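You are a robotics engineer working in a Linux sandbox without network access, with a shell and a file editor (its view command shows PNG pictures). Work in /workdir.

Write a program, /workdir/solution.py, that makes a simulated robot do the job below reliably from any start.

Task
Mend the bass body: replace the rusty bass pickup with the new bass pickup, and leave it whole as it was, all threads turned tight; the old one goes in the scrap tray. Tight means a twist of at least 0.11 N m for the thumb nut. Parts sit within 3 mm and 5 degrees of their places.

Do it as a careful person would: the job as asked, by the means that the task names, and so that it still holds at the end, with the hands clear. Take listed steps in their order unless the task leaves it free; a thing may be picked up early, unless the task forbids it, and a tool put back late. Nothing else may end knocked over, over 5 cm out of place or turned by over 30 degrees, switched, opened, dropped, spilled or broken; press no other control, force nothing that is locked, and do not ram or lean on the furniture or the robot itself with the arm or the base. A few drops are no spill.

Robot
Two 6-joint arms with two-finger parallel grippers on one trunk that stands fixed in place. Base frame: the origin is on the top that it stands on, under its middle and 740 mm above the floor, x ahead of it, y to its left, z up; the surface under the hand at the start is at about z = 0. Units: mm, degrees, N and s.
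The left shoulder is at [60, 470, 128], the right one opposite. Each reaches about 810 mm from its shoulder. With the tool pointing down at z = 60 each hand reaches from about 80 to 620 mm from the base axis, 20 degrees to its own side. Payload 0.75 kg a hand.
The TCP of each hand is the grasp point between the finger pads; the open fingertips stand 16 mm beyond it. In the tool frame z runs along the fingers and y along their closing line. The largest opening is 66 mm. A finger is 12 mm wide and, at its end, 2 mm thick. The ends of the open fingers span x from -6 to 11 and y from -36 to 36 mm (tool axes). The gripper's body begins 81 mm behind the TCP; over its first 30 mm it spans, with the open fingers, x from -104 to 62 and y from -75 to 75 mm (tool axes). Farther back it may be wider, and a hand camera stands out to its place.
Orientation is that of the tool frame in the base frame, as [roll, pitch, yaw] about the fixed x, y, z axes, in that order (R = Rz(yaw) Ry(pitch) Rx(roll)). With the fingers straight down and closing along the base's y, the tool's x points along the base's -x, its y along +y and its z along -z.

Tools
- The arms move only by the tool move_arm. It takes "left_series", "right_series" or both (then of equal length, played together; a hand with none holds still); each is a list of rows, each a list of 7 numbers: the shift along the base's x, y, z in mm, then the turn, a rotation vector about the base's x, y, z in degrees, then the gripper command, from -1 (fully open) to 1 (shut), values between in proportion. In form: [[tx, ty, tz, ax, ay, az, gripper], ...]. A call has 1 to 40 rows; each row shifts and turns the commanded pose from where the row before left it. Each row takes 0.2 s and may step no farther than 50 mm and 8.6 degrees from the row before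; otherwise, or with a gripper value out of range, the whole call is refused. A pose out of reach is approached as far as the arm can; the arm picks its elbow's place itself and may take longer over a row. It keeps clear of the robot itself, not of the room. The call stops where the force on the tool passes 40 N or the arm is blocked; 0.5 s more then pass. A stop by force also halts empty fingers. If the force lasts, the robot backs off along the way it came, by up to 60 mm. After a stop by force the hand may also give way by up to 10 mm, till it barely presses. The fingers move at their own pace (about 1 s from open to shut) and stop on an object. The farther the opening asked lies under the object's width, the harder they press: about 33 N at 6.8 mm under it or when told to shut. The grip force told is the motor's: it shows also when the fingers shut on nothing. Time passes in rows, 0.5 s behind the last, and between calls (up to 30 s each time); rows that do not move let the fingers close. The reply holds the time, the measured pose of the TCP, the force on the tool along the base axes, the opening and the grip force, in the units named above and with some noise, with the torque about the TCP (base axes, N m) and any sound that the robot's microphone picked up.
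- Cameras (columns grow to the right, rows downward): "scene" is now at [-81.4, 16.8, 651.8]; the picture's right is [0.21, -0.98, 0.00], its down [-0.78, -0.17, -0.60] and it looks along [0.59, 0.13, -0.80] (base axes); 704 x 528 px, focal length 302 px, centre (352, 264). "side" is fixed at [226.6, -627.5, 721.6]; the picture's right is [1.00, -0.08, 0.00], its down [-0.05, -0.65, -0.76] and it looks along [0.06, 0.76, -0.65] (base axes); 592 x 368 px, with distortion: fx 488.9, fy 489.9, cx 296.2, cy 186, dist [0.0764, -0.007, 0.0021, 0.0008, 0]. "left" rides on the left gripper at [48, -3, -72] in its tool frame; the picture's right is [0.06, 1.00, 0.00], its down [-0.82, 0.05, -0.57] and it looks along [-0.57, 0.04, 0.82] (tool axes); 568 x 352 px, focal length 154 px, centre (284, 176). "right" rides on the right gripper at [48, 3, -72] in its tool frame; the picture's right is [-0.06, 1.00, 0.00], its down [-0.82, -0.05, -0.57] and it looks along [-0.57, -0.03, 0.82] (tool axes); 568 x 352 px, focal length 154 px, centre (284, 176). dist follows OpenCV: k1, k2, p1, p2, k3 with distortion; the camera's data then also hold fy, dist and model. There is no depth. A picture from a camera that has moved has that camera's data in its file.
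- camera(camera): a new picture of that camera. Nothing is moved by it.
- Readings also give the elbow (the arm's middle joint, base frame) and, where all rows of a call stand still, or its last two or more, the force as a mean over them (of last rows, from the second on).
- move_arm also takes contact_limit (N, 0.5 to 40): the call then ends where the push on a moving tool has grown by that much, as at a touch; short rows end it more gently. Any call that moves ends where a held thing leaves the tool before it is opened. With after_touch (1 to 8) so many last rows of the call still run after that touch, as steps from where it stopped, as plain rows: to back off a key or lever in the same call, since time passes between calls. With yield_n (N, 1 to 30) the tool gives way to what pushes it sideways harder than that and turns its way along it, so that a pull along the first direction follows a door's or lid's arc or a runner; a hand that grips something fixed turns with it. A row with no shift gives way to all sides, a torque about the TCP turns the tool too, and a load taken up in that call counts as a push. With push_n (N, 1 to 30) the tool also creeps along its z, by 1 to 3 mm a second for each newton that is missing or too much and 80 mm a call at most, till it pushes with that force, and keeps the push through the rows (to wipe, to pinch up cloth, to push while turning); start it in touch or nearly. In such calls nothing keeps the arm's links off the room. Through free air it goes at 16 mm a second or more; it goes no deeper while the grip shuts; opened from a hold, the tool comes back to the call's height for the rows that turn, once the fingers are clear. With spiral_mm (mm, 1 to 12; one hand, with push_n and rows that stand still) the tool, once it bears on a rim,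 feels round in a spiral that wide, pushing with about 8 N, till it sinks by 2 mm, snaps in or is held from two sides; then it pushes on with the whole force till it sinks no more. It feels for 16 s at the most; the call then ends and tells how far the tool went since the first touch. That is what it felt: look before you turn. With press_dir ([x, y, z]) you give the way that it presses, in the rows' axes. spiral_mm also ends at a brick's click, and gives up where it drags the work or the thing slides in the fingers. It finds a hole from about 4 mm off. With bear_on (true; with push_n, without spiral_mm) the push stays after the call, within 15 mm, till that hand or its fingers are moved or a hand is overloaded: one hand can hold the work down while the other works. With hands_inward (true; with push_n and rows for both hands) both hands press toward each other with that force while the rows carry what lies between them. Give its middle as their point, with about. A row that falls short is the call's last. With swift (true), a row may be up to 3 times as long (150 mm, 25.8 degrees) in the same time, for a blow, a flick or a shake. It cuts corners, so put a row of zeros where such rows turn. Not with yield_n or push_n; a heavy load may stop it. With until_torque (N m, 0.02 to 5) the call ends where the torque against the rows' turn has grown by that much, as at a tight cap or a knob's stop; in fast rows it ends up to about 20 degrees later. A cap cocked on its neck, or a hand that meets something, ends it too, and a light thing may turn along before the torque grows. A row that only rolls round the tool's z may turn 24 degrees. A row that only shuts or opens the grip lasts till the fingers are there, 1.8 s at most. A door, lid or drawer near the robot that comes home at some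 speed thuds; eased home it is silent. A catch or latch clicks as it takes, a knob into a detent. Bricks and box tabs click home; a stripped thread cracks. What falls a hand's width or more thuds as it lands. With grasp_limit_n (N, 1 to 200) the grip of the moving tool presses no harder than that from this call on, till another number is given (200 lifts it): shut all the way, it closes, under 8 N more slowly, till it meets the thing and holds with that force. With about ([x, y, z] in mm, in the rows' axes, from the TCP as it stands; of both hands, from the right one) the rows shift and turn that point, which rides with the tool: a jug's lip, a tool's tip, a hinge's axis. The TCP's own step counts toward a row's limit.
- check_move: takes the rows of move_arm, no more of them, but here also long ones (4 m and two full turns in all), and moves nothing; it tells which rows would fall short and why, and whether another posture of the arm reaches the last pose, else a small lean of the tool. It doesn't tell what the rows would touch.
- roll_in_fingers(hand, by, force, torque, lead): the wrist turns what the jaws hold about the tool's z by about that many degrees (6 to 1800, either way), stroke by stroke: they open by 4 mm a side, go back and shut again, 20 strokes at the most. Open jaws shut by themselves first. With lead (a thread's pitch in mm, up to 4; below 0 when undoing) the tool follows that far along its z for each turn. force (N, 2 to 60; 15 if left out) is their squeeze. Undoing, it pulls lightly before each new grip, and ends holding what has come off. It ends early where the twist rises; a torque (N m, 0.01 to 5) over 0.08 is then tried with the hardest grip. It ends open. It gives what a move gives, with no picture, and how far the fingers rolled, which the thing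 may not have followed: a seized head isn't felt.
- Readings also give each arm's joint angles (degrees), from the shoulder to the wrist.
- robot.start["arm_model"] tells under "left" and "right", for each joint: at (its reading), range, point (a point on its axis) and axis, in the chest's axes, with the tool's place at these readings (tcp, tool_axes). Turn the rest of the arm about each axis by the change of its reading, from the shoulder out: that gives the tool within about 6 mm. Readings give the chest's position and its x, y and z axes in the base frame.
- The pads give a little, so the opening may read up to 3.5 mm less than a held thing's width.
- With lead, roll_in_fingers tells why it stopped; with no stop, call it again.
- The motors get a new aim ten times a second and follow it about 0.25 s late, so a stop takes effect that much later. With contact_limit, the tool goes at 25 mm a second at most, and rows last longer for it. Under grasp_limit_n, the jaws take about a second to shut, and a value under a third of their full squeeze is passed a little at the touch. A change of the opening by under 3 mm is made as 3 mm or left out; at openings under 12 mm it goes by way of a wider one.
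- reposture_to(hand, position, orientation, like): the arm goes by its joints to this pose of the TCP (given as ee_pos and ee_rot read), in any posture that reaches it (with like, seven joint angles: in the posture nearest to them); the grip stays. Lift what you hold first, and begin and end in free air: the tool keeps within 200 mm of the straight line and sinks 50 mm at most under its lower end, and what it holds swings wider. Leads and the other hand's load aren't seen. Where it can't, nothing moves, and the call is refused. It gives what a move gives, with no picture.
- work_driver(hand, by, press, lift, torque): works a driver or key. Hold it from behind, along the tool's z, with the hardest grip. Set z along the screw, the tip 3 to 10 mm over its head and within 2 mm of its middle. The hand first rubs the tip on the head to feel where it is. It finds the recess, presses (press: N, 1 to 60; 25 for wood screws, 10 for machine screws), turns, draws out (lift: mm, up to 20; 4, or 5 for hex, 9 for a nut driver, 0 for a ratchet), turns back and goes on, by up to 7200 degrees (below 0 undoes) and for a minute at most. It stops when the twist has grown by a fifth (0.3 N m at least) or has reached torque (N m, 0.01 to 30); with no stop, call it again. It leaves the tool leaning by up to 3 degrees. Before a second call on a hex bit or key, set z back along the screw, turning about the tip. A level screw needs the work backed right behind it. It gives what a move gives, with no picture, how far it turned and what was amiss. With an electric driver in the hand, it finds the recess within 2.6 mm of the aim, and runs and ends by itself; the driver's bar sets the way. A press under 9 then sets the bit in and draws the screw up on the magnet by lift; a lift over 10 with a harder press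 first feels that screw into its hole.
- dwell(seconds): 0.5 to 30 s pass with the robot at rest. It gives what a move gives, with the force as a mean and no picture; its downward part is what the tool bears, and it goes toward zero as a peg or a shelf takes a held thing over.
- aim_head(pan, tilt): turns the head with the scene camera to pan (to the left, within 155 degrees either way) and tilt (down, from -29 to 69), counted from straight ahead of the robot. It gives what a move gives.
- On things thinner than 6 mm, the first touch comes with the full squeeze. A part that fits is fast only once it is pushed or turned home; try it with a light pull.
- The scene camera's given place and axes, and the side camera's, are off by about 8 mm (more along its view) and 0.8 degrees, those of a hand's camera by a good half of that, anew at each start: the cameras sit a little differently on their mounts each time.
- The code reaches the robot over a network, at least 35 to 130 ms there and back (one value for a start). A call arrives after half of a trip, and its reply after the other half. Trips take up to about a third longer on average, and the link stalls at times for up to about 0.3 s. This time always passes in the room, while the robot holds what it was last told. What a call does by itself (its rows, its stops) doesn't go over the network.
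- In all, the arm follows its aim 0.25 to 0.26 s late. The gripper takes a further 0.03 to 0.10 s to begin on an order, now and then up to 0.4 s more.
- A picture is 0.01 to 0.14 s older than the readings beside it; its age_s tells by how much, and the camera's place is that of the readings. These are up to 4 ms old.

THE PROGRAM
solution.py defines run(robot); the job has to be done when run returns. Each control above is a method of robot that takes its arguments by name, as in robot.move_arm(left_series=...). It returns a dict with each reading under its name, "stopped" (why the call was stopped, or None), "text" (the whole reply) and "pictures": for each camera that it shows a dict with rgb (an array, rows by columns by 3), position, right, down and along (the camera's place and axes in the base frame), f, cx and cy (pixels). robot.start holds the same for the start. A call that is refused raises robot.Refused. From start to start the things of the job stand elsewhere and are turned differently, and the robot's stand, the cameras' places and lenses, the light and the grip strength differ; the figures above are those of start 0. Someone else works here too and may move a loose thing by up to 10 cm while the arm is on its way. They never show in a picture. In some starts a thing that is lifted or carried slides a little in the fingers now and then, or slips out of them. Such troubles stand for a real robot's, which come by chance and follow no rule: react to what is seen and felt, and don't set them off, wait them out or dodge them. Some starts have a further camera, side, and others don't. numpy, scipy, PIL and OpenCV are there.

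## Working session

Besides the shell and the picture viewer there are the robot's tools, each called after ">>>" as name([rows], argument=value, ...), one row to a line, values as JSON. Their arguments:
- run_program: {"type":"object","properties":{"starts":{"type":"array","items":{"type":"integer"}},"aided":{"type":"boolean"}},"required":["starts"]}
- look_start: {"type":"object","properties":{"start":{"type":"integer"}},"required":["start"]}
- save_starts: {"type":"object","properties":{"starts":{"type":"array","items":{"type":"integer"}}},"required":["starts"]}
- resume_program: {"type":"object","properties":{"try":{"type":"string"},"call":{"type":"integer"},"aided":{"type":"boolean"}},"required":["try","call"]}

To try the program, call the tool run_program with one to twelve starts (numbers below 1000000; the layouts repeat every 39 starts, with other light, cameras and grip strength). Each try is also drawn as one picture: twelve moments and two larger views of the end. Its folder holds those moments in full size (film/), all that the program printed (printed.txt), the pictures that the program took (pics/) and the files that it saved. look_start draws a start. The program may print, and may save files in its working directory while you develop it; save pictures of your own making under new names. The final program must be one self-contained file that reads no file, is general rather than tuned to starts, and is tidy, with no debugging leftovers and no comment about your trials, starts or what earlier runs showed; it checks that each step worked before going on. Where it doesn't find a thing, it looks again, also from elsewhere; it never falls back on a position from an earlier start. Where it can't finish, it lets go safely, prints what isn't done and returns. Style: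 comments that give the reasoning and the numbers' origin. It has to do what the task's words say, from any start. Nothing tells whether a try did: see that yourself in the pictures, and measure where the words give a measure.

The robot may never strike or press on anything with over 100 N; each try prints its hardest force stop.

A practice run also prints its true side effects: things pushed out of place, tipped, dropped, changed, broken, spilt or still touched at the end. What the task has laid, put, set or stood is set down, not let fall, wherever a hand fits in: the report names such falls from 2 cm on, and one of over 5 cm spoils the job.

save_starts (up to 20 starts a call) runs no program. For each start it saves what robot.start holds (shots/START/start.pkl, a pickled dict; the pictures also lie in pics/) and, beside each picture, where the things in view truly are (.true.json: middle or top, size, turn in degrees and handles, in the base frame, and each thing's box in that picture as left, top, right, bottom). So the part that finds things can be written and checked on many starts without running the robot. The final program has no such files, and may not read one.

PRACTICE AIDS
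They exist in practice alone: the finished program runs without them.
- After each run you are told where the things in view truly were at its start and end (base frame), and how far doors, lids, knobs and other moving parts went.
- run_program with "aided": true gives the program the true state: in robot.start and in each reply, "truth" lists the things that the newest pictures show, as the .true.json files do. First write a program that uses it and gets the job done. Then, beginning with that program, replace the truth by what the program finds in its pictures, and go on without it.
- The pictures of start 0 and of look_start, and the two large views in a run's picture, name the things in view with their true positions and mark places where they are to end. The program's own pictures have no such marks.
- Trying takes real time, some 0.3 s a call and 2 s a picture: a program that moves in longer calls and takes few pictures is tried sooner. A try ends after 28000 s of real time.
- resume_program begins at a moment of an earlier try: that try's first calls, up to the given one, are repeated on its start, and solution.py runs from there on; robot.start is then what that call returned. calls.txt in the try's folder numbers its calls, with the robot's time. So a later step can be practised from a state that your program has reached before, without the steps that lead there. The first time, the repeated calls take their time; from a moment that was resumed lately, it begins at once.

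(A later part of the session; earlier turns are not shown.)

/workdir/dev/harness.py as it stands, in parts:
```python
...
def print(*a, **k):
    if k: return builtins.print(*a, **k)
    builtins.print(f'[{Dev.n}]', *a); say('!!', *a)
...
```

```bash
cd /workdir && sed -n 521,1060p solution.py
```

```text
        tool[:3, :3] = Rot.from_matrix(np.transpose(model["tool_axes"])).as_matrix()
        self.tool0 = chest @ tool
        self.shoulder = self.points[1]
        self.offsets = np.zeros(6)      # true joint angles minus read ones
        self.rest_error = np.zeros(6)   # what the last picture showed beyond these offsets
        self.sag = np.zeros(6)          # a joint's aim minus its angle, friction aside
        self.side = np.zeros(6)         # the way that each joint last went
        self.fresh = True               # the sag is yet to be learnt
        self.adrift = False             # the robot has changed the aim, which it doesn't report
        self.opening, self.mount, self.has_looked = WIDEST, None, False
        self.take(start)
        self.handed = np.sign(self.slopes[5, ROLL])
        self.aim = DOWN.copy()          # the commanded pose, which the rows step on from
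        self.aim[:3, 3] = self.read[:3, 3]

    def forward(self, q):
        """The tool's pose at these joint angles, and its change per degree of each joint."""
        T, axes, points = np.eye(4), [], []
        for axis, point, angle in zip(self.axes, self.points, q - self.q0):
            axes.append(T[:3, :3] @ axis)
            points.append(carry(T, point))
            turn = twist([0, 0, 0, *(axis * angle)])
            turn[:3, 3] = point - turn[:3, :3] @ point
            T = T @ turn
        T = T @ self.tool0
        return T, np.vstack([np.radians(np.cross(axes, T[:3, 3] - points)).T, np.transpose(axes)])

    def inverse(self, pose, q):
        for _ in range(40):
            T, slopes = self.forward(q)
            step = np.linalg.solve(slopes.T @ slopes + 1e-3 * np.eye(6), slopes.T @ apart(pose, T))
            q = q + step / max(1.0, np.abs(step).max() / 15)
            q[:ROLL] = np.clip(q[:ROLL], *self.limits[:ROLL].T)
            if np.abs(step).max() < 1e-3:
                break
        q[ROLL] = wrap(q[ROLL])
        return q

    def take(self, reply):
        """Take in the readings of a reply."""
        self.read = at(*reply[self.name + "_ee_pos"])
        self.read[:3, :3] = Rot.from_euler("xyz", reply[self.name + "_ee_rot"], degrees=True).as_matrix()
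        # The pose is read more finely than the joint angles are.
        self.q = self.inverse(self.read, np.array(reply[self.name + "_joint angles"])[JOINTS])
        self.gap = reply[self.name + "_finger_gap"]
        self.force = np.array(reply[self.name + "_ft_force"])
        self.torque = np.array(reply[self.name + "_wrist_torque"])
        self.reckon()

    def reckon(self):
        self.modelled, self.slopes = self.forward(self.q + self.offsets)
        self.pose = nudged(self.modelled, self.rest_error)

    def joints_for(self, target):
        """The joint readings at which the tool truly is at `target`."""
        return self.inverse(nudged(target, -self.rest_error), self.q + self.offsets) - self.offsets

    def reaches(self, target):
        """A nearly straight arm can't correct its height, and one folded to 152 degrees meets itself."""
        q = self.joints_for(target)
        miss = apart(nudged(self.forward(q + self.offsets)[0], self.rest_error), target)
        return norm(miss) < 0.5 and 22 < q[ELBOW] < 150 and abs(q[ROLL]) < 170

    def leaned(self, target, axis=None):
        """`target`, with the fingers leaning out or in about their tips as far as the reach needs."""
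        away = (target[:3, 3] - self.shoulder) * [1, 1, 0]
        best = np.cross(unit(away), [0, 0, 1 if norm(away) > 350 else -1])
        axis = best if axis is None else axis * np.sign(axis @ best)
        for lean in range(0, 46, 3):
            pose = nudged(target @ at(z=TIP), np.r_[0, 0, 0, lean * axis]) @ at(z=-TIP)
            if self.reaches(pose):
                return pose
        return target

    def play(self, path, **options):
        """Play a row for each aim in `path`; returns whether a stop that `options` ask for ended it."""
        grip = float(np.clip(1 - 2 * self.opening / WIDEST, -1, 1))
        for first in range(0, len(path), 40):
            aims = [self.aim] + path[first:first + 40]
            rows = [[*map(float, apart(b, a)), grip] for a, b in zip(aims, aims[1:])]
            reply = self.cell.call("move_arm", **{self.name + "_series": rows}, **options)
            self.aim = aims[-1]
            if reply["stopped"]:        # the robot then aims the arm so that it stays where it is
                self.aim, self.adrift = self.aim_for(self.q, 0), True
            thing = self.load
            if thing and self.gap < 0.7 * thing.width:
                self.cell.lose(thing)
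                raise Mishap(f"the {thing.name} slipped out of the fingers")
            if reply["stopped"]:
                if not options:
                    raise Mishap(f"the {self.name} arm {reply['stopped']}")
                return True
        return False

    def aim_for(self, q, side, torques=0):
        """The aim at which the joints, each coming from its `side`, read q and exert these torques."""
        lead = self.sag + STICK * side + GIVE * torques
        lead[SHOULDER] += DROOP * (np.degrees(self.forward(q)[1][2, SHOULDER]) / 1000 + 0.4)
        return self.forward(q + lead)[0]

    def line(self, start, end, pace):
        """Aims along a straight line, `pace` mm apart, with the wrist kept off its roll stops."""
        roll = self.inverse(end, self.q)[ROLL] - self.inverse(start, self.q)[ROLL]
        roll *= np.sign(self.slopes[3:, ROLL] @ self.pose[:3, 2])
        way = apart(end @ at(yaw=-roll), start)
        turn = norm(way[3:] + roll * start[:3, 2])
        n = int(max(norm(way[:3]) / pace, turn / min(7.5, pace / 2))) + 1
        return [nudged(start, way * s) @ at(yaw=roll * s) for s in np.arange(1, n + 1) / n]

    def move(self, q, side, pace, **options):
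        """Bring the joints to the readings q in free air, each from its `side`, and learn their sag."""
        if self.aim_at(self.aim_for(q, side), pace, **options):
            return True
        if self.adrift:
            self.aim, self.adrift = self.aim_for(self.q, side), np.abs(q - self.q).max() > 1
        elif not self.touches:
            # Once the sag is known, half of a miss is taken up; the other half is as likely the wander.
            self.sag = np.clip(self.sag + (1 if self.fresh else 0.5) * (q - self.q), -5, 5)
        self.side, self.fresh = side, False
        return False

    def go(self, target, pace=25.0, **options):
        if not self.reaches(target):
            raise Mishap(f"the {self.name} arm doesn't reach {target[:3, 3].round()}")
        q = self.joints_for(target)
        side = np.where(np.abs(q - self.q) > WANDER, np.sign(q - self.q), self.side)
        return self.move(q, side, pace, **options)

    def rise_to(self, height, pace=8.0):
        """Lift the fingertips, or the underside of what they hold, to within 4 mm of this height or above."""
        target = self.leaned(at(z=height - self.lowest) @ self.pose)
        for _ in range(5):
            if self.lowest > height - 4:
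                return
            self.go(target, pace)
        raise Mishap(f"the {self.name} hand doesn't rise")

    def aim_at(self, aim, pace=2.0, **options):
        return self.play(self.line(self.aim, aim, pace) + [aim] * 2, **options)

    def dip(self, depth):
        """Lower the tool by the shoulder alone, which keeps it steadiest sideways."""
        q = self.inverse(self.aim, self.q)
        q[SHOULDER] += -depth / self.slopes[2, SHOULDER] + STICK[SHOULDER] * (1 - self.side[SHOULDER])
        self.side[SHOULDER] = 1
        self.aim_at(self.forward(q)[0])

    def touch_down(self, drop):
        """Dip by `drop`, and on until something bears the tool."""
        self.dip(drop)
        for _ in range(8):
            before = self.tips
            if self.touches:
                return
            self.dip(2)
            if self.force[2] > 6 and self.tips > before - 1:
                return
        raise Mishap(f"the {self.name} hand finds no ground")

    def before_dip(self, target, depth):
        """The pose from which a dip of `depth` ends at `target`."""
        return nudged(target, self.slopes[:, SHOULDER] * depth / self.slopes[2, SHOULDER])

    def bear(self, force):
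        """Press straight down with this force (pull, below 0); a free tool goes about 1 mm for 1 N."""
        torques = -force * np.degrees(self.slopes[2]) / 1000
        self.side = np.sign(torques.round(1))
        self.aim_at(self.aim_for(self.q, self.side, torques), 3)

    def comes_up(self):
        """Whether what the jaws hold follows a pull of 8 N. From 13 N on, the whole bass would."""
        start = self.tips
        for pull in (2, 4, 5, 6, 8, 10):
            self.bear(-pull)
            if self.force[2] < -8:
                break
            if self.tips > start + 5:
                return True
        self.bear(0)
        return False

    def feel(self):
        """Let the robot feel round for the hole; 3 mm is twice what the hand misses its aim by."""
        if not self.play([self.aim] * 3, push_n=6, spiral_mm=3, press_dir=[0, 0, -1]):
            # A search that runs out leaves the aim up to 15 mm aside; a stop at a touch brings it back.
            self.aim_at(at(z=-8) @ self.aim, contact_limit=1)
            self.aim, self.adrift = self.aim_for(self.q, 0), True

    @property
    def wound(self):
        """The wrist's roll, counted anticlockwise as seen from above (the arms are mirror images)."""
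        return self.q[ROLL] * self.handed

    def wound_to(self, wound, pose, grip):
        """A round thing's pose, turned so that the wrist is wound so far when it holds it by `grip`."""
        return pose @ at(yaw=wound - self.joints_for(pose @ grip)[ROLL] * self.handed)

    def wind(self, to, pace=22.0, **options):
        """Turn the wrist alone until it is wound so far."""
        return self.roll(to - self.wound, pace, **options)

    def roll(self, by, pace=22.0, **options):
        n = int(abs(by) / pace) + 1
        path = [self.aim @ at(yaw=-by * s) for s in np.arange(1, n + 1) / n]
        return self.play(path + path[-1:], **options)

    def settle(self, target, sideways=1.0, upward=1.5, lean=2.0, turn=1.5, about=TIP, slack=0.0):
        """Edge the tool to within these bounds of `target`, taken at `about` mm along the fingers.

        The shoulder sticks the most, so it is left where it is, at the cost of a little lean.
        Where a dip follows, the tool may be `slack` higher or lower along the dip's way.
        """
        weight = 1 / np.array([sideways, sideways, upward, lean, lean, turn])
        for _ in range(12):
            slopes = self.slopes.copy()
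            slopes[:3] += np.radians(np.cross(slopes[3:].T, self.pose[:3, 2] * about)).T
            error = apart(target @ at(z=about), self.pose @ at(z=about))
            error -= slopes[:, SHOULDER] / slopes[2, SHOULDER] * np.clip(error[2], -slack, slack)
            if max(map(norm, np.split(error * weight, [2, 3, 5]))) < 1 or self.touches:
                return
            free = np.arange(6) != SHOULDER
            step = np.zeros(6)
            step[free] = np.linalg.lstsq(slopes[:, free] * weight[:, None], error * weight, rcond=None)[0]
            if np.abs((error - slopes @ step) * weight).max() > 0.7:
                step = np.linalg.solve(slopes, error)
            side = np.where(np.abs(step) > 0.04, np.sign(step), self.side) * (step != 0)
            self.move(self.q + step, side, 4)

    def jaws(self, opening):
        rows = 3 + int(abs(self.gap - opening) / 12)    # 66 mm take a second, and start late
        self.opening = opening
        self.play([self.aim] * rows)

    @property
    def load(self):
        return next((thing for thing in self.cell.things if thing.on is self), None)

    @property
    def touches(self):
        """Whether the tool bears on something. Friction reads up to 5 N upward, and twice that sideways."""
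        return self.force[2] > 10 or norm(self.force) > 20

    @property
    def tips(self):
        """The fingertips' height."""
        return (self.pose @ at(z=TIP))[2, 3]

    @property
    def lowest(self):
        return self.load.pose[2, 3] if self.load else self.tips

    def picture(self):
        picture = self.cell.picture(self.name)
        picture.pose = self.pose @ self.mount
        for side in (1, -1):
            picture.mask(carry(self.pose, (np.array(FINGER_SHADE) + [0, self.gap / 2, 0]) * [1, side, 1]), 2)
        return picture



# --------------------------------------------------------------------------
# The cell: where the arms and the things are, as far as the pictures tell
# --------------------------------------------------------------------------

LIKELY = 0.42       # true parts score 0.5 to 0.9 in a hand's picture, and from 0.4 in the head's coarse one


class Cell:
    def __init__(self, robot):
        self.robot, self.heard = robot, ""
        self.body = body = Thing("bass body", BODY, BASS_SIGN)
        self.tray = Thing("scrap tray", TRAY, TRAY_SIGN)
        # The fingertips stay 2 to 5 mm above whatever a part stands on or in.
        self.guard = Thing("pickguard", GUARD, GUARD_SIGN, at(*REST, 5, 90), 11, at(z=BODY_TOP))
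        self.knob = Thing("volume knob", KNOB, KNOB_SIGN, at(z=5), 20,
                          at(*SHAFT, GUARD_TOP), (body, at(*KNOB_BAY, BODY_TOP)))
        self.nuts = [Thing("thumb nut", NUT, NUT_SIGN, at(z=4), 17, at(*stud, GUARD_TOP), (body, at(*bay, BODY_TOP)))
                     for stud, bay in zip(STUDS, NUT_BAYS)]
        self.old = Thing("rusty pickup", PICKUP, OLD_SIGN, at(z=16), 33)
        self.good = Thing("sound pickup", PICKUP + POLES, NEW_SIGN, at(z=16), 33)
        self.new = Thing("new pickup", PICKUP + POLES, NEW_SIGN, at(z=16), 33,
                         bay=(body, at(*PICKUP_BAY, BODY_TOP, 90)))
        self.all = [body, self.tray, self.guard, self.knob, *self.nuts, self.old, self.good, self.new]
        self.arms = self.left, self.right = Arm(self, "left"), Arm(self, "right")
        # The variances of both arms' joint offsets (degrees), and of the body's x, y and yaw.
        self.doubt = np.diag(np.r_[[1.2, 1, 1.5, 3, 2, 4] * 2, 12, 12, 4] ** 2.0)

    @property
    def things(self):
        """The things that have been found."""
        return [thing for thing in self.all if thing.local is not None]

    @property
    def body_sign(self):
        return BARE_SIGN if self.guard in self.things and not self.guard.seated else BASS_SIGN

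    def call(self, control, **arguments):
        try:
            reply = getattr(self.robot, control)(**arguments)
        except self.robot.Refused as refusal:
            raise Mishap(f"{control} was refused: {refusal}") from refusal
        self.heard += " ".join(line for line in reply["text"].splitlines() if line.startswith("heard"))
        for arm in self.arms:
            arm.take(reply)
        return reply

    def picture(self, camera):
        return Picture(self.robot.camera(camera=camera)["pictures"][camera])

    def overview(self, xy):
        """Turn the head toward a place on the table, and take its picture."""
        eye = self.robot.start["pictures"]["scene"]["position"]
        x, y = np.subtract(xy, eye[:2])
        pan, tilt = np.degrees([np.arctan2(y, x), np.arctan2(eye[2], np.hypot(x, y))])
        self.call("aim_head", pan=float(pan), tilt=float(min(tilt, 66)))
        return self.picture("scene")

    def other(self, arm):
        return self.arms[arm is self.left]

    def ground(self, pose):
        """What lies under a pose, and its height there."""
        def within(thing, xy, size):
            return (np.abs(carry(inv(thing.pose), pose[:3, 3])[:2] - xy) < np.divide(size, 2)).all()

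        def over(thing):
            return thing.prisms[0].distance(carry(inv(thing.pose), pose[:3, 3])) <= 0

        if within(self.body, POCKET, (60, 62)):
            return self.body, CAVITY_FLOOR
        if not (self.old.seated or self.new.seated) and within(self.body, self.old.seat[:2, 3], (76, 18)):
            return self.body, CAVITY_FLOOR
        if over(self.body):
            return self.body, GUARD_TOP if self.guard.seated and over(self.guard) else BODY_TOP
        if self.tray in self.things and within(self.tray, (0, 0), (104, 124)):
            return self.tray, TRAY_FLOOR
        return None, 0.0

    def seat_of(self, thing):
        return self.body.pose @ thing.seat

    def seat(self, thing, height=None):
        """Note that a part is in its seat; a nut may stand at any height on its stud."""
        thing.put(level(self.seat_of(thing), height or thing.seat[2, 3]), self.body, True)

    def lose(self, thing):
        """Note that a part has left the fingers: it has stayed in its seat, or else fallen straight down."""
        if thing.seated:
            self.seat(thing, np.clip(thing.pose[2, 3], thing.seat[2, 3], thing.seat[2, 3] + 5))
        else:
            support, height = self.ground(thing.pose)
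            thing.put(level(thing.pose, height), support)
            thing.fallen = True
            if thing is self.old:
                thing.false_leads = [self.seat_of(thing)] * int(aside(thing.pose, self.seat_of(thing)) > 50)

    def look(self, arm):
        """Take a picture with a hand's camera, and learn from the bass in it where that hand is."""
        picture, away = arm.picture(), aside(arm.pose, self.body.pose)
        if away > 240:      # from so far, too little of the bass shows to be trusted
            return picture
        fixed = [self.body] + [thing for thing in self.things if thing.seated and thing.on is self.body]

        def fit(sigma, reaches):
            # A true fit lays 0.6 to 0.95 of the marks on edges. A held pickguard shades the body and
            # lends it false edges.
            hand = picture.pose @ inv(arm.mount)
            motion, hits = picture.fit_things(fixed, self.things, hand, sigma, reaches)
            picture.sure = share(hits) > (0.72 if arm.load is self.guard else 0.55) and hits.sum() > 50
            if picture.sure:
                self.learn(arm, inv(motion) @ hand)
            return hits

        hits = fit([3, 3, 3, 1, 1, 1], (6, 4, 2, 2)) if arm.has_looked else np.zeros(200)
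        if not picture.sure and len(hits) > 100 and share(hits) < (0.35 if arm.load else 0.55):
            # Much of the bass should show and doesn't: it has been moved, or the hand is read far off.
            rough = [8, 8, 8, 3, 3, 4], (20, 14, 9, 6, 4, 2, 2)
            if arm.has_looked:
                self.doubt[12:, 12:] += np.diag([20, 20, 5]) ** 2
            fit(*rough)
            if not picture.sure:
                pose = picture.search(self.body_sign, self.body.pose[:2, 3], 0, 130)[0][1]
                picture.pose = self.body.pose @ inv(pose) @ picture.pose
                fit(*rough)
            picture.amiss = not picture.sure and share(hits) < 0.35
        picture.pose = arm.pose @ arm.mount
        return picture

    def learn(self, arm, seen):
        """Share out how far a hand is seen from where it was reckoned (a Kalman filter).

        The joint offsets explain a hand's error to about 1.5 mm and 0.4 degrees. What is left
        over is kept too, since it holds as long as the hand stays nearby.
        """
        on_body, first = inv(self.body.pose) @ seen, 6 * self.arms.index(arm)
        x, y = np.radians(seen[:2, 3] - self.body.pose[:2, 3])
        H = np.zeros((6, 15))
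        H[:, first:first + 6] = arm.slopes
        H[[0, 1, 0, 1, 5], [12, 13, 14, 14, 14]] = -1, -1, y, -x, -1
        self.doubt += np.diag(np.r_[[0.02] * 12, 1, 1, 0.3] ** 2)     # the body slides as it is worked on
        gain = self.doubt @ H.T @ inv(H @ self.doubt @ H.T + np.diag([1.5, 1.5, 2, 0.5, 0.5, 0.3]) ** 2)
        change = gain @ apart(seen, arm.modelled)
        self.doubt -= gain @ H @ self.doubt
        self.body.local = nudged(self.body.pose, [*change[12:14], 0, 0, 0, change[14]])
        for each, part in zip(self.arms, (change[:6], change[6:12])):
            each.offsets += part
            each.reckon()
        arm.rest_error, arm.has_looked = apart(self.body.pose @ on_body, arm.modelled), True
        arm.reckon()

    def refit(self, thing, picture, least=0.55):
        """Correct a thing's pose by its outline; the share of it that fits, or 0 and no change."""
        reaches = 8, 5, 3, 2, 2
        if thing is self.old:
            return self.match_rust(picture)
        if thing.on in self.arms:
            # Between the jaws it can only slide, and swing about their closing line.
            pivot = thing.on.pose @ at(z=TIP)
            sigma = [0.7, 0.3, 3, 0, 0, 0] if thing.round else [4, 0.5, 3, 1, 5, 0.7]
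        elif thing is self.tray:
            pivot, sigma, reaches, least = thing.pose, [10, 10, 3, 1, 1, 5], (22, 14, *reaches), 0.7
        else:
            # Small round parts tell nothing of their depth. For the others, height and tilt take up
            # the camera's error.
            pivot = thing.pose
            sigma = [4, 4, 0.3, 0, 0, 0] if thing.round else [5, 5, 3, 1.5, 1.5, 5]
        motion, hits = picture.fit_things([thing], self.things, pivot, sigma, reaches)
        pose = motion @ thing.pose
        if share(hits) < least or hits.sum() < 13 or abs(pose[2, 3] - thing.pose[2, 3]) > 12 or self.taken(thing, pose):
            return 0.0
        thing.put(pose, thing.on, thing.seated)
        return share(hits)

    def match_rust(self, picture):
        """Correct the loose rusty pickup's place by its colour; the score, or 0 and no change.

        Its outline is faint against the tray, and after a fall it may lie on any side. It is counted
        as low as it can be, so that the jaws get it whether it has sunk into its cavity or not.
        """
        old, floor = self.old, self.ground(self.old.pose)[1]
        score, pose = self.search(old, picture, old.pose[:2, 3], floor, 12)[0]
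        if score < LIKELY:
            return 0.0
        pose = pose @ at(yaw=180 * (abs(yaw_of(inv(old.pose) @ pose)) > 90))
        support = self.ground(pose)[0]
        old.put(level(pose, CAVITY_FLOOR + 1 if support is self.body else 0), support)
        return score + 0.1

    def search(self, thing, picture, centre, floor, half):
        if thing is self.old:       # brass and bare wood look much like rust
            for nut in self.nuts:
                picture.mask(carry(nut.pose, raised(ring(0, 0, 11), 6)), 5)
            picture.mask(carry(self.body.pose, raised(rect(*POCKET, 66, 80), BODY_TOP)), 5)
            if any(aside(lead, self.seat_of(thing)) < 25 for lead in thing.false_leads):
                picture.mask(carry(self.seat_of(thing), raised(rect(0, 0, 94, 36), BODY_TOP - CAVITY_FLOOR)), 5)
        return picture.search(thing.sign, centre, floor, half, [arm.load for arm in self.arms if arm.load])

    def taken(self, thing, pose):
        """Whether another of the small parts is known to be at this place."""
        small = [part for part in (self.knob, *self.nuts, self.old, self.good, self.new) if part.on not in self.arms]
        return thing in small and any(
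            other.prisms[0].distance(carry(inv(other.pose), pose[:3, 3])) < min(thing.sign.radius - 2, 14)
            for other in small if other is not thing and other in self.things)

    def candidates(self, thing, picture, centre, half, least=LIKELY):
        """Poses in which `thing` may lie within `half` of `centre`, the likeliest first."""
        found = []
        for floor in (0.0,) if thing is self.tray else (0.0, CAVITY_FLOOR, BODY_TOP):
            for score, pose in self.search(thing, picture, centre, floor, half):
                support, height = self.ground(pose)
                height *= support is not thing
                if score > least and abs(height - floor) < 5 and not self.taken(thing, pose):
                    found.append((score - self.distrust(thing, pose), level(pose, height)))
        return [pose for _, pose in sorted(found, key=lambda item: -item[0])]

    def distrust(self, thing, pose):
        return 0.15 * sum(aside(pose, lead) < 15 for lead in thing.false_leads)

    def spot(self, thing, picture, place):
        """Search a hand's picture for a loose thing near a place, and take the pose that fits best."""
        last = thing.pose if thing in self.things else None
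        poses = self.candidates(thing, picture, place[:2, 3], 130)[:3]
        if thing is self.tray:      # with its far half hidden, its sides are easily mixed up
            poses += [pose @ at(yaw=90) for pose in poses[:1]]
        if thing is self.new:       # its pattern nearly repeats from pole to pole
            poses += [pose @ at(x=x) for pose in poses[:1] for x in (-18, 18)]
        fits = [(0.5, thing.on, thing.local)]
        for pose in poses + [last] * (last is not None):
            thing.put(pose, None if thing is self.tray else self.ground(pose)[0])
            fit = self.refit(thing, picture) - self.distrust(thing, thing.pose)
            # Of fits that are nearly as good, the one near its last place wins.
            stayed = last is not None and aside(thing.pose, last) < 15
            fits.append((fit + 0.15 * stayed, thing.on, thing.local))
        for pose in poses[:1] + [place] if thing.fallen and thing in (self.guard, self.new) else ():
            thing.put(pose, self.ground(pose)[0])
            for _ in range(2):
                thing.put(picture.tumble(thing, self.things), thing.on)
            # With so much freedom, half of the outline fits nearly anywhere.
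            if thing.pose[2, 2] > np.cos(np.radians(40)):
                fit = self.refit(thing, picture, 0.72) - self.distrust(thing, thing.pose)
                fits.append((fit, thing.on, thing.local))
        fit, thing.on, thing.local = max(fits, key=lambda item: item[0])
        return fit > 0.5


# --------------------------------------------------------------------------
# Handling: finding, taking, carrying, putting down and fitting in
# --------------------------------------------------------------------------

# The highest thing on the bass, the knob, ends at 63, and a long move may sag by 16 mm.
CLEAR = 86.0
BENCH = (330, 0)    # the middle of the space that both arms reach
FARTHEST = 580.0    # ahead of this, the gripper's body comes near the wall behind the bench


class Hands(Cell):
    def hand_at(self, pose, tips):
        return level(pose, tips + TIP) @ DOWN

    def travel(self, arm, target):
        """Take the hand to a pose above everything."""
        arm.rise_to(CLEAR)
        arm.go(arm.leaned(target), 12 if arm.load else 25)

    def withdraw(self, arm):
        """Out of the other hand's way, and out of the head's view of the bass."""
        self.travel(arm, self.hand_at(at(250, 0.6 * arm.shoulder[1]), 100 if arm.load else 180))

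    def oversee(self, arm):
        """To where the hand's camera sees all of the bass."""
        self.travel(arm, self.hand_at(self.body.pose @ at(20, 0.05 * arm.shoulder[1]), 100 if arm.load else 140))

    def handiest(self, arm, poses, grip):
        """Of poses that are as good as each other, the one that leaves the wrist the most roll."""
        return min(poses, key=lambda pose: abs(arm.joints_for(pose @ grip)[ROLL]))

    def find_body(self, scene):
        """Take the bass from a picture of the head, where it scores 0.5 or so if it shows."""
        score, pose = scene.search(self.body_sign, BENCH, 0, 300)[0]
        if score > 0.3:
```

```bash
cd /workdir && sed -n 1061,1640p solution.py
```

```text
            self.body.local = pose
            self.doubt[12:, 12:] += np.diag([12, 12, 4]) ** 2
        return score > 0.3

    def look_at_bass(self, arm):
        """Look, and where the bass doesn't show as it should, search for it anew."""
        picture = self.look(arm)
        if not picture.amiss:
            return picture
        self.withdraw(arm)
        self.find_body(self.overview(BENCH))
        self.oversee(arm)
        self.look(arm)
        raise Mishap("the bass body wasn't where it was last seen")

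    def places_to_look(self, thing, arm):
        """Where it was last, then what the head sees, then all the table within the arm's reach."""
        if thing in self.things:
            last, half = thing.pose, 160
            yield last
        else:
            last, half = at(300, 0.6 * arm.shoulder[1]), 330
        # The arm hides part of the table from the head, so the head looks twice.
        order = 1 if aside(last, self.body.pose) > 200 else -1
        for step_aside in (self.oversee, self.withdraw)[::order]:
            step_aside(arm)
            yield from self.candidates(thing, self.overview(last[:2, 3]), last[:2, 3], half, 0.35)[:2]
        stations = [at(x, y * np.sign(arm.shoulder[1])) for x in (160, 290, 420) for y in (-170, 0, 170, 320, 470)]
        yield from sorted(stations, key=lambda station: aside(station, last))

    def find(self, thing, arm):
        """Find a loose thing with a hand's camera, which sees best on its own side of the fingers.

        Returns the picture that shows it.
        """
        for place in self.places_to_look(thing, arm):
            view = arm.leaned(self.hand_at(at(place[0, 3] + 15, place[1, 3]), CLEAR + 9))
            free = aside(view, self.other(arm).pose) > 150      # a gripper is that wide
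            if free and 0 < place[0, 3] < FARTHEST and arm.reaches(view):
                self.travel(arm, view)
                picture = self.look(arm)
                if self.spot(thing, picture, place):
                    return picture
        raise Trouble(f"the {thing.name} is nowhere to be seen")

    def grip_for(self, thing, arm, wound):
        """The tool's pose in the thing's frame, and the way that it comes down from.

        A thing that looks the same when turned is counted as turned.
        """
        hold = thing.hold @ twist([0, 0, -abs(thing.slant) / 7, thing.slant, 0, 0])     # for the higher finger
        grip = hold @ at(z=TIP) @ DOWN
        if thing.round:
            pose = at(*thing.pose[:3, 3], yaw_of(self.body.pose))
            thing.put(pose if wound is None else arm.wound_to(wound, pose, grip), thing.on, thing.seated)
        elif thing is not self.guard and not thing.seated:
            thing.put(self.handiest(arm, [thing.pose, thing.pose @ at(yaw=180)], grip), thing.on)
        # If the arm has to lean to lift the thing, it leans about the closing line from the start.
        # The pickguard is farthest from its arm at its seat, where it has to arrive level.
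        lifted = level(self.seat_of(thing) if thing is self.guard else thing.pose, CLEAR)
        return inv(lifted) @ arm.leaned(lifted @ grip, (lifted @ grip)[:3, 1]), hold[:3, 2]

    def take(self, thing, arm, wound=None):
        """Shut the jaws on a thing. A nut is taken with the wrist `wound` so far, ready for a stroke."""
        if thing.on is arm:
            return
        arm.opening = thing.width + 16
        if not thing.seated:
            self.find(thing, arm)
        grip, way = self.grip_for(thing, arm, wound)
        above = thing.height - thing.hold[2, 3] + 10 + abs(thing.slant) / 3

        def over(height):
            return arm.leaned(thing.pose @ at(*way * height) @ grip)

        def descend(height, pace):
            """Go down, by feel where it isn't known what stands beside the thing; whether nothing was met."""
            known = thing.on is self.body and not thing.fallen
            if not arm.go(over(height), pace, **({} if known else {"contact_limit": 15})):
                return True
            if arm.tips < thing.pose[2, 3] + thing.height and height < above:       # low enough to take it
                return False
            # Leaning by 20 degrees stands a finger's back upright. The torque hints which one has touched.
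            if thing in (self.old, self.new):
                thing.slant = -thing.slant or np.copysign(20, arm.torque @ thing.pose[:3, 0])
            raise Mishap(f"something stands in the way to the {thing.name}")

        def check(needed):
            picture = self.look_at_bass(arm) if thing.on is self.body else self.look(arm)
            if not thing.seated and not self.refit(thing, picture, 0.45) and needed:
                thing.false_leads.append(thing.pose)
                raise Mishap(f"the {thing.name} is no longer where it was seen")

        if aside(over(0), arm.pose) > 25 or norm(apart(over(0), arm.pose)[3:]) > 20:
            self.travel(arm, over(max(above, CLEAR - (thing.pose @ thing.hold)[2, 3])))
            check(False)
        for _ in range(4):
            descend(above, 10)
            check(True)
            # The open jaws clear the thing by 8 mm; half of that must be left before they go down.
            if aside(over(above), arm.pose) < 4:
                break
        else:
            raise Mishap(f"the hand doesn't come to rest over the {thing.name}")
        if descend(1, 5):
            check(thing in (self.new, self.guard))      # the others are hard to see in the fingers' shade
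            arm.settle(over(0))
        arm.jaws(0)
        # The rusty pickup may be taken any way up, and is 27 mm high.
        if abs(arm.gap - thing.width / np.cos(np.radians(thing.slant))) > (9 if thing is self.old else 3.5):
            thing.seated = False
            thing.false_leads.append(thing.pose)
            raise Mishap(f"the jaws missed the {thing.name}")
        thing.put(thing.pose, arm, thing.seated)
        thing.local = at(y=-(thing.local @ thing.hold)[1, 3]) @ thing.local     # the jaws centre it
        thing.fallen = False
        if thing.round and not thing.seated and aside(thing.pose, self.seat_of(thing)) < 6:
            thing.seated = not arm.comes_up()       # it may be fast after all

    def let_go(self, thing, support, seated=False):
        """An arm that has lost track of its aim may spring aside, so it opens its jaws wider."""
        arm = thing.on
        thing.put(thing.pose, support, seated)
        arm.jaws(thing.width + (28 if arm.adrift else 16))
        arm.rise_to(thing.pose[2, 3] + thing.height + 12)

    def bring(self, thing, goal):
        """Lift a held thing and carry it level until it is over `goal`."""
        arm, height = thing.on, CLEAR
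        if thing.round and min(aside(thing.pose, self.body.pose @ end) for end in (thing.seat, thing.bay[1])) < 15:
            # Between its seat and its bay, nothing is higher than its own stud or shaft.
            height = 10 + (SHAFT_TOP if thing is self.knob else STUD_TOP)
        thing.seated = False
        arm.rise_to(height, 5)
        arm.go(arm.leaned(level(goal, height) @ inv(thing.local)), 12)

    def lower(self, thing, goal):
        """Stand a held thing on `goal`. The last 9 mm go by feel, as it may have slid down in the fingers."""
        arm = thing.on
        arm.go(arm.leaned(arm.before_dip(goal @ inv(thing.local), 9)), 5)
        arm.touch_down(thing.pose[2, 3] - goal[2, 3] - 2)

    def lay(self, thing, support, goal):
        self.lower(thing, goal)
        self.let_go(thing, support)
        thing.put(level(thing.pose, goal[2, 3]), support)
        thing.slant = 0.0

    def put_by(self, thing):
        """Carry a held part to its bay and leave it there."""
        support, place = thing.bay

        def goal():
            return support.pose @ place if support else place

        self.bring(thing, goal())
        if support:
            self.refit(thing, self.look_at_bass(thing.on))
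        self.lay(thing, support, goal())

    def fit_in(self, thing, place, rim, slack, **bounds):
        """Lower a held thing past a rim, until it is within `slack` of `place` on the body.

        It goes down with a few newtons, and feels round only where it is held up. Feeling round
        in a hole drags the body about, so after a search twice the slack is allowed.
        """
        arm, depth = thing.on, place[2, 3]

        def target():
            return arm.before_dip(level(self.body.pose @ place, rim) @ inv(thing.local), 4)

        for _ in range(3):
            arm.go(at(z=4) @ target(), 5)
            self.refit(thing, self.look(arm))
            arm.settle(target(), 0.8, 1.2, about=thing.local[2, 3], slack=2, **bounds)
            arm.dip(arm.lowest - rim + 3)
            if aside(thing.pose, self.body.pose @ place) < 2:
                break
        searches, push = 0, 5
        while arm.lowest > depth + slack:
            before = arm.lowest
            arm.bear(push)
            if arm.lowest < max(before - 1.2, depth + slack):
                push = 5
            elif arm.force[2] < 6 and push < 11:    # only the joints' friction holds it up
                push += 3
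            elif searches and arm.lowest < depth + 2 * slack:
                break
            elif searches == 2:
                self.misfit(thing)
            else:
                arm.feel()
                searches, push = searches + 1, 5
        if aside(thing.pose, self.body.pose @ place) > 6:       # it has sunk beside its place
            self.misfit(thing)

    def misfit(self, thing):
        """A part that twice won't go in may sit askew in the fingers, so it is put by and taken anew."""
        thing.misfits += 1
        if thing.misfits % 2 == 0 and thing.bay:
            self.put_by(thing)
        raise Mishap(f"the {thing.name} didn't go in")

    def leave_seated(self, thing):
        """Let go of a part that has been fitted in, and see that it neither stands proud nor lies askew."""
        arm = thing.on
        self.let_go(thing, self.body)
        arm.rise_to(CLEAR)
        thing.local = thing.seat
        fit = self.refit(thing, self.look(arm))
        # A part that is caught on a rim or a stud stands 10 mm or more proud there.
        proud = carry(inv(thing.seat) @ thing.local, raised(thing.prisms[0].corners))[:, 2].max()
        if not fit or proud > 5 or aside(thing.local, thing.seat) > 3.5:
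            raise Mishap(f"the {thing.name} doesn't sit in its place")
        self.seat(thing)

    def attempt(self, arm, step, *arguments):
        """Do a step, and begin it again from what is then seen and felt if it goes amiss."""
        for _ in range(8):
            try:
                return step(*arguments)
            except Mishap as mishap:
                print(f"{mishap}; trying again")
                self.back_off(arm)
        raise Trouble("it went amiss eight times")

    def back_off(self, arm):
        try:
            if arm.load and arm.load.seated:
                self.lose(arm.load)
            if not arm.load:
                arm.jaws(min(max(arm.gap + 10, 32), WIDEST))
            arm.rise_to(CLEAR, 5)
        except Mishap as mishap:
            print(mishap)

    def free_hand(self, arm):
        """Set down whatever the hand still holds, and take the hand away."""
        self.back_off(arm)
        thing = arm.load
        if thing and thing.bay:
            try:
                self.put_by(thing)
            finally:
                thing.bay = None        # if it can't be got there, it is set down where it is
        elif thing:
            support, height = self.ground(thing.pose)
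            self.lay(thing, support, level(thing.pose, height))
        self.withdraw(arm)


# --------------------------------------------------------------------------
# The job
# --------------------------------------------------------------------------

STROKE = 162.0      # the wrist rolls 170 degrees either way


class Job(Hands):
    guard_spot = None

    def nearer(self, thing):
        return min(self.arms, key=lambda arm: norm(self.seat_of(thing)[:3, 3] - arm.shoulder))

    def survey(self):
        for arm in self.arms:
            picture = Picture(self.robot.start["pictures"][arm.name])
            for _ in range(4):
                arm.mount = find_mount(picture, arm.read, arm.gap)
                if arm.mount is not None:
                    break
                arm.go(at(x=-30) @ arm.pose @ at(yaw=25))       # the fingers need a lighter ground
                picture = self.picture(arm.name)
            else:
                raise Trouble(f"the {arm.name} camera doesn't show its fingers")
        scene = Picture(self.robot.start["pictures"]["scene"])
        for _ in range(3):
            if self.find_body(scene) and self.size_up():
                return
            for arm in self.arms:
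                self.withdraw(arm)
            scene = self.overview(BENCH)
        raise Trouble("the bass body is nowhere to be seen")

    def size_up(self):
        """Look at the bass with both hands, and tell the rusty pickup from the sound one."""
        for thing in (self.guard, self.knob, *self.nuts):
            self.seat(thing)
        for arm in self.arms[::-1]:
            self.withdraw(self.other(arm))
            self.oversee(arm)
            picture = self.look(arm)
            if not picture.sure:
                return False

        def rust(seat):
            top = picture.from_above((self.body.pose @ seat)[:2, 3], PICKUP_TOP, 12, 2)[1]
            return np.mean(np.log(top[..., 0] + 10) - np.log(top[..., 2] + 10))

        self.good.seat, self.old.seat = sorted((at(*cavity, CAVITY_FLOOR) for cavity in CAVITIES), key=rust)
        self.new.seat = self.old.seat
        self.seat(self.good)
        self.seat(self.old)
        return True

    def knob_off(self, arm):
        self.take(self.knob, arm)
        if self.knob.seated:
            self.pull_knob(arm, self.other(arm))
        self.put_by(self.knob)

    def pull_knob(self, arm, helper):
        """The pull would lift the body, so the other hand holds it down, leaning out of the way."""
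        def post(tips):
            return self.body.pose @ at(-62, -35, tips) @ twist([0, 0, 0, 30, 0, 0]) @ DOWN @ at(z=-TIP)

        helper.opening = 0
        self.travel(helper, post(100))
        try:
            self.look(helper)
            helper.go(post(GUARD_TOP + 8), 8)
            self.look(helper)
            helper.dip(helper.tips - GUARD_TOP + 2)
            start = arm.tips
            for pull in range(8, 36, 4):
                if pull % 8 == 0:
                    helper.bear(16 + pull / 2)
                arm.bear(-pull)
                # A knob that has come off rises with no more than the joints' friction.
                if arm.tips > start + 5 and arm.force[2] > -11:
                    break
            else:
                arm.bear(0)
                raise Mishap("the volume knob didn't come off")
            self.knob.seated = False
            arm.go(level(self.knob.pose, SHAFT_TOP + 10) @ inv(self.knob.local), 5)
        finally:
            helper.go(post(100), 10)
            self.withdraw(helper)

    def nut_off(self, nut, arm):
        """Undo a nut stroke by stroke; a light pull after each lifts it as soon as it is free."""
        for _ in range(14):     # its 6.4 turns of thread take 8 strokes
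            self.take(nut, arm, -STROKE if nut.seated else None)
            if not nut.seated:
                return self.put_by(nut)
            height = nut.pose[2, 3] + PITCH * (STROKE - arm.wound) / 360
            arm.bear(0)
            arm.wind(STROKE)
            if arm.comes_up():
                nut.seated = False
                return self.put_by(nut)
            self.end_stroke(nut, min(height, THREAD_TOP), -STROKE)
        raise Trouble("a thumb nut doesn't come off")

    def end_stroke(self, nut, height, wound):
        """Let go of a nut on its stud, and wind the wrist back above it."""
        arm = nut.on
        self.let_go(nut, self.body, True)
        self.seat(nut, height)
        arm.wind(wound)

    def free_spot(self, arm):
        """The barest piece of table for the pickguard, between the body and the arm, and whether it is bare."""
        points, colours, seen = self.overview((150, -200)).from_above((150, -200), 0, 320, 4)
        soft = cv2.GaussianBlur(np.log(colours + 10), (0, 0), 1)
        edges = np.hypot(*np.gradient(soft, axis=(0, 1))).max(-1) > 0.05
        room = np.zeros((81, 81), np.float32)
        turned = curve(GUARD_LINE, 80) @ self.body.pose[:2, :2].T
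        cv2.fillPoly(room, [np.int32(turned / 4 + 40.5)], 1)
        clutter = cv2.filter2D(np.float32(edges | ~seen), -1, cv2.dilate(room, np.ones((7, 7))))
        way = norm(points[..., :2] - self.body.pose[:2, 3], axis=2)
        # The pickguard spans 140 mm from its middle, and the arm stands out 90 from its shoulder.
        allowed = norm(points[..., :2] - arm.shoulder[:2], axis=2) > 230
        allowed &= (np.abs(points[..., :2] - (150, -200)) < 150).all(-1)
        cost = np.where(allowed, clutter + 0.1 * way, np.inf)
        cell = np.unravel_index(cost.argmin(), cost.shape)
        return at(*points[cell][:2], 0, yaw_of(self.body.pose)), clutter[cell] < 40

    def guard_off(self, arm):
        guard = self.guard
        self.take(guard, arm)
        # The spot is chosen only once, since a pickguard that has slipped would itself look like clutter.
        spot, bare = self.guard_spot = self.guard_spot or self.free_spot(arm)
        self.bring(guard, spot)
        if bare:
            # It rests on the table but stays in the hand, which keeps its place in the fingers known.
            guard.bay = None, spot
            self.lower(guard, spot)
            arm.bear(1)

    def scrap(self, arm):
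        old, tray = self.old, self.tray

        def goal():
            options = [level(tray.pose, TRAY_FLOOR) @ at(yaw=yaw) for yaw in (90, -90)]
            return self.handiest(arm, options, inv(old.local))

        def tray_stays():
            before = tray.pose
            if not self.refit(tray, self.look(arm)):
                self.find(tray, arm)
            return aside(before, tray.pose) < 10 and aside(old.pose, tray.pose) < 25

        if tray not in self.things:
            self.find(tray, arm)
        self.take(old, arm)
        for _ in range(4):
            self.bring(old, goal())
            if tray_stays():
                break
        else:
            raise Mishap("the scrap tray doesn't stay under the hand")
        self.lay(old, tray, goal())
        seen = self.spot(old, self.find(tray, arm), tray.pose)
        corners = carry(inv(tray.pose) @ old.pose, raised(PICKUP[1].corners))
        if not seen or tray.prisms[0].distance(corners).max() > 0:
            raise Mishap("the rusty pickup isn't in the scrap tray")

    def new_in(self, arm):
        new = self.new
        self.take(new, arm)
        if new.local[2, 2] > -np.cos(np.radians(5)):     # taken aslant, it would go in askew
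            self.put_by(new)
            self.take(new, arm)
        self.bring(new, self.seat_of(new))
        self.refit(new, self.look_at_bass(arm))
        # Half a degree moves its ends by 0.4 mm.
        self.fit_in(new, new.seat, BODY_TOP, 3, lean=1.2, turn=0.6)
        arm.bear(4)
        self.leave_seated(new)

    def guard_on(self, arm):
        guard = self.guard
        self.take(guard, arm)
        # The guard hides the body from the hand's camera, so the hand first looks from beside it.
        self.bring(guard, self.body.pose @ at(x=-110))
        self.refit(guard, self.look_at_bass(arm))
        self.bring(guard, self.body.pose)
        self.fit_in(guard, guard.seat, SHAFT_TOP, 2.5, lean=0.8, turn=0.4)
        arm.bear(3)
        self.leave_seated(guard)

    def nut_on(self, nut, arm):
        if not nut.seated:
            self.take(nut, arm)
        if not nut.seated:
            self.start_thread(nut, arm)
        for _ in range(14):
            self.take(nut, arm, STROKE)
            height = max(nut.pose[2, 3] - PITCH * (STROKE + arm.wound) / 360, GUARD_TOP)
            arm.bear(1)
            felt = arm.wind(-STROKE, 12, until_torque=0.1) and self.tighten(arm)
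            if felt:
                self.let_go(nut, self.body, True)
                self.seat(nut, height)
                if height > GUARD_TOP + 2:      # tight with three strokes still to go: it sits crooked
                    self.nut_off(nut, arm)
                    raise Mishap("a thumb nut bound before it was down")
                self.seat(nut)
                return print(f"thumb nut tightened with {felt:.2f} N m")
            arm.bear(0)
            self.end_stroke(nut, height, STROKE)
        raise Trouble("a thumb nut doesn't get tight")

    def start_thread(self, nut, arm):
        """Set a held nut on its stud and give it one stroke, after which it must bear a pull."""
        arm.rise_to(STUD_TOP + 10, 5)
        arm.wind(STROKE)        # the hand sinks as its camera swings round, so this is done off the stud
        place = inv(self.body.pose) @ arm.wound_to(STROKE, self.seat_of(nut), inv(nut.local))
        self.bring(nut, self.body.pose @ place)
        self.refit(nut, self.look_at_bass(arm))
        self.fit_in(nut, level(place, THREAD_TOP), STUD_TOP, 1.3, turn=4)
        arm.bear(5)
        nut.seated = True
        arm.wind(-STROKE)
        if arm.comes_up():
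            nut.seated = False
            self.misfit(nut)
        self.end_stroke(nut, THREAD_TOP - PITCH * 2 * STROKE / 360, STROKE)

    def tighten(self, arm):
        """Turn on in small steps until the twist is twice the 0.11 N m asked for; None if it isn't.

        The twist grows by 0.0125 N m a degree, its reading is off by up to 0.06, and the fingers
        slip at about 0.4. The jaws must open with the twist still on, or they would undo it.
        """
        felt = [0.0]
        while len(felt) < 16 and arm.wound > -STROKE - 2 and arm.gap > arm.load.width - 2:
            arm.roll(-4)
            felt.append(arm.torque[2])
            if np.mean(felt[-2:]) > 0.24 or (len(felt) > 6 and np.mean(felt[-5:]) > 0.18):
                return np.mean(felt[-2:])
        return None

    def knob_on(self, arm):
        knob = self.knob
        if not knob.seated:
            self.take(knob, arm)
            if knob.seated:     # it bore a pull, so it is home
                return self.let_go(knob, self.body, True)
            self.heard = ""
            self.bring(knob, self.seat_of(knob))
            self.refit(knob, self.look_at_bass(arm))
            # It slips on freely but for the last 2 mm. A hard push before that would tip it over.
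            self.fit_in(knob, at(z=2) @ knob.seat, SHAFT_TOP - 1, 3)
            knob.seated = True
            for push in (8, 12, 16):        # from 20 N on, it would slide and turn in the fingers
                if "snap" not in self.heard:
                    arm.bear(push)
            arm.bear(0)     # a hand that still presses sinks as it opens, and may spin the knob
            self.let_go(knob, self.body, True)
            self.seat(knob)
        if "snap" not in self.heard:
            self.press_knob(arm)

    def press_knob(self, arm):
        """A knob that needs more than the grip can pass on is pressed home with the shut fingertips."""
        top = GUARD_TOP + 22
        self.travel(arm, self.hand_at(self.knob.pose, top + 15))
        arm.jaws(0)
        self.look_at_bass(arm)
        arm.settle(arm.before_dip(self.hand_at(self.knob.pose, top) @ at(x=-2.5), 5), slack=2)
        arm.touch_down(arm.tips - top)
        for push in range(12, 40, 3):
            if "snap" in self.heard or abs(arm.tips - top) > 4:
                break
            arm.bear(push)
        arm.rise_to(CLEAR)
        if "snap" not in self.heard:
            self.knob.seated = False
            raise Mishap("the volume knob didn't snap home")

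    def steps(self):
        """The steps in their order: what each is called, what does it, and with what; the arm comes last."""
        return [("take the volume knob off", self.knob_off, self.nearer(self.knob)),
                *[("take a thumb nut off", self.nut_off, nut, self.nearer(nut)) for nut in self.nuts],
                ("lift the pickguard off", self.guard_off, self.right),
                ("put the rusty pickup in the scrap tray", self.scrap, self.left),
                ("put the new pickup in", self.new_in, self.left),
                ("put the pickguard back", self.guard_on, self.right),
                *[("screw a thumb nut tight", self.nut_on, nut, self.nearer(nut)) for nut in self.nuts[::-1]],
                ("press the volume knob on", self.knob_on, self.nearer(self.knob))]

    def work(self):
        while self.to_do:
            _, step, *arguments = self.to_do[0]
            other = self.other(arguments[-1])
            if not other.load and aside(other.pose, self.body.pose) < 230:
                self.attempt(other, self.withdraw, other)
            try:
                self.attempt(arguments[-1], step, *arguments)
            except Trouble:
                # A rusty pickup that has gone astray needn't keep the bass in pieces; it is tried again last.
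                if step != self.scrap or self.old.on not in (None, self.tray) or len(self.to_do) == 1:
                    raise
                self.to_do.append(self.to_do[0])
            self.to_do.pop(0)


def run(robot):
    job = Job(robot)
    job.to_do = [("change the pickup",)]
    try:
        job.survey()
        job.to_do = job.steps()
        job.work()
        print("The bass has its new pickup and is whole again.")
    except Exception as trouble:    # whatever it is, nothing may be left hanging in a hand
        print(f"Stopped: {trouble}. Not done: " + "; ".join(step[0] for step in job.to_do))
    for arm in job.arms:
        try:
            job.attempt(arm, job.free_hand, arm)
        except Trouble:
            print(f"The {arm.name} hand couldn't be taken clear.")
```

```bash
cd /workdir && ls runs | tail -16; ls runs/045_start67; cat runs/045_start67/printed.txt; wc -l runs/045_start67/calls.txt; head -70 runs/045_start67/calls.txt | cut -c1-170; cat dev/r.py; cat build.sh
```

```text
043_start14
043_start25
044_start25
045_start61
045_start62
045_start63
045_start64
045_start65
045_start66
045_start67
045_start68
045_start69
045_start70
045_start71
045_start72
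046_start28
calls.txt
film
film.png
pics
printed.txt
solution.py
thumb nut tightened with 0.28 N m
thumb nut tightened with 0.24 N m
The bass has its new pickup and is whole again.
612 runs/045_start67/calls.txt
1 3.5 s move_arm
2 5.2 s move_arm
3 5.2 s camera
4 8.6 s move_arm
5 12.3 s move_arm
6 12.3 s camera
7 14.7 s move_arm
8 14.8 s camera
9 16.6 s move_arm
10 16.7 s camera
11 18.9 s move_arm
12 19.0 s camera
13 20.9 s move_arm
14 23.0 s move_arm
15 26.0 s move_arm
16 26.1 s camera
17 28.9 s move_arm
18 28.9 s camera
19 31.6 s move_arm
20 34.2 s move_arm
21 36.2 s move_arm
22 37.6 s move_arm
23 39.0 s move_arm
24 40.8 s move_arm
25 42.1 s move_arm
26 45.4 s move_arm
27 48.2 s move_arm
28 50.6 s move_arm
29 50.6 s camera
30 53.1 s move_arm
31 54.9 s move_arm
32 56.3 s move_arm
33 57.9 s move_arm
34 60.0 s move_arm
35 61.5 s move_arm
36 68.3 s move_arm
37 68.4 s camera
38 70.2 s move_arm
39 70.2 s camera
40 72.3 s move_arm
41 72.4 s camera
42 74.3 s move_arm
43 75.7 s move_arm
44 77.7 s move_arm
45 78.9 s move_arm
46 82.7 s move_arm
47 84.5 s move_arm
48 85.7 s move_arm
49 86.8 s move_arm
50 88.0 s move_arm
51 90.2 s move_arm
52 91.8 s move_arm
53 93.6 s move_arm
54 97.4 s move_arm
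55 98.8 s move_arm
56 98.9 s camera
57 101.0 s move_arm
58 101.1 s camera
59 102.8 s move_arm
60 104.2 s move_arm
61 106.2 s move_arm
62 107.3 s move_arm
63 111.1 s move_arm
64 112.9 s move_arm
65 114.2 s move_arm
66 115.4 s move_arm
67 117.4 s move_arm
68 118.9 s move_arm
69 120.7 s move_arm
70 124.5 s move_arm
def exp(j,L,R):
    restore(j,'042_start25',281); j.work(); print('DONE')
    for a in j.arms: j.attempt(a, j.free_hand, a)
#!/bin/sh
cd /workdir; if [ $# -gt 0 ]; then cat src/*.py dev/harness.py "$@" > solution.py; else cat src/*.py > solution.py; fi; python3 -m py_compile solution.py
```

```bash
cd /workdir && tail -60 runs/045_start67/calls.txt | cut -c1-200; cat dev/none.py; ls dev
```

```text
553 1041.2 s camera
554 1043.5 s move_arm
555 1043.6 s camera
556 1045.3 s move_arm
557 1047.1 s move_arm
558 1048.7 s move_arm
559 1054.0 s move_arm
560 1055.0 s move_arm
561 1056.0 s move_arm
562 1056.9 s move_arm
563 1057.9 s move_arm
564 1059.9 s move_arm
565 1061.7 s move_arm
566 1062.9 s move_arm
567 1064.5 s move_arm
568 1070.1 s move_arm
569 1070.2 s camera
570 1072.5 s move_arm
571 1072.6 s camera
572 1074.9 s move_arm
573 1075.0 s camera
574 1077.2 s move_arm
575 1079.8 s move_arm
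576 1082.0 s move_arm
577 1082.1 s camera
578 1083.8 s move_arm
579 1083.8 s camera
580 1085.5 s move_arm
581 1086.7 s move_arm
582 1089.3 s move_arm
583 1090.9 s move_arm
584 1092.2 s move_arm
585 1093.8 s move_arm
586 1095.2 s move_arm
587 1096.6 s move_arm
588 1099.4 s move_arm
589 1101.0 s move_arm
590 1103.0 s move_arm
591 1104.4 s move_arm
592 1105.6 s move_arm
593 1107.6 s move_arm
594 1107.6 s camera
595 1109.2 s move_arm
596 1110.4 s move_arm
597 1111.8 s move_arm
598 1112.9 s move_arm
599 1115.1 s move_arm
600 1116.5 s move_arm
601 1117.9 s move_arm
602 1119.7 s move_arm
603 1121.3 s move_arm
604 1122.6 s move_arm
605 1124.0 s move_arm
606 1125.4 s move_arm
607 1126.8 s move_arm
608 1129.6 s move_arm
609 1131.6 s move_arm
610 1134.8 s move_arm
611 1136.2 s move_arm
612 1137.4 s move_arm

drop.py
e1.py
e10.py
e11.py
e12.py
e13.py
e14.py
e2.py
e3.py
e4.py
e5.py
e6.py
e7.py
e8.py
e9.py
harness.py
k1.py
lib.py
none.py
old_arm.txt
r.py
setup0.py
t1.py
```

```bash
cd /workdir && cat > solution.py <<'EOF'
def run(robot):
    for cam in ("scene", "left", "right"):
        r = robot.camera(camera=cam)
        for t in r["truth"]:
            s = str(t)
            if "knob" in s[:60] or "body" in s[:60]:
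                print(cam, s[:260])
    print(r["left_ee_pos"], r["left_ee_rot"], r["left_finger_gap"], r["right_ee_pos"], r["right_ee_rot"], r["right_finger_gap"])
EOF
```

```text
(no output)
```

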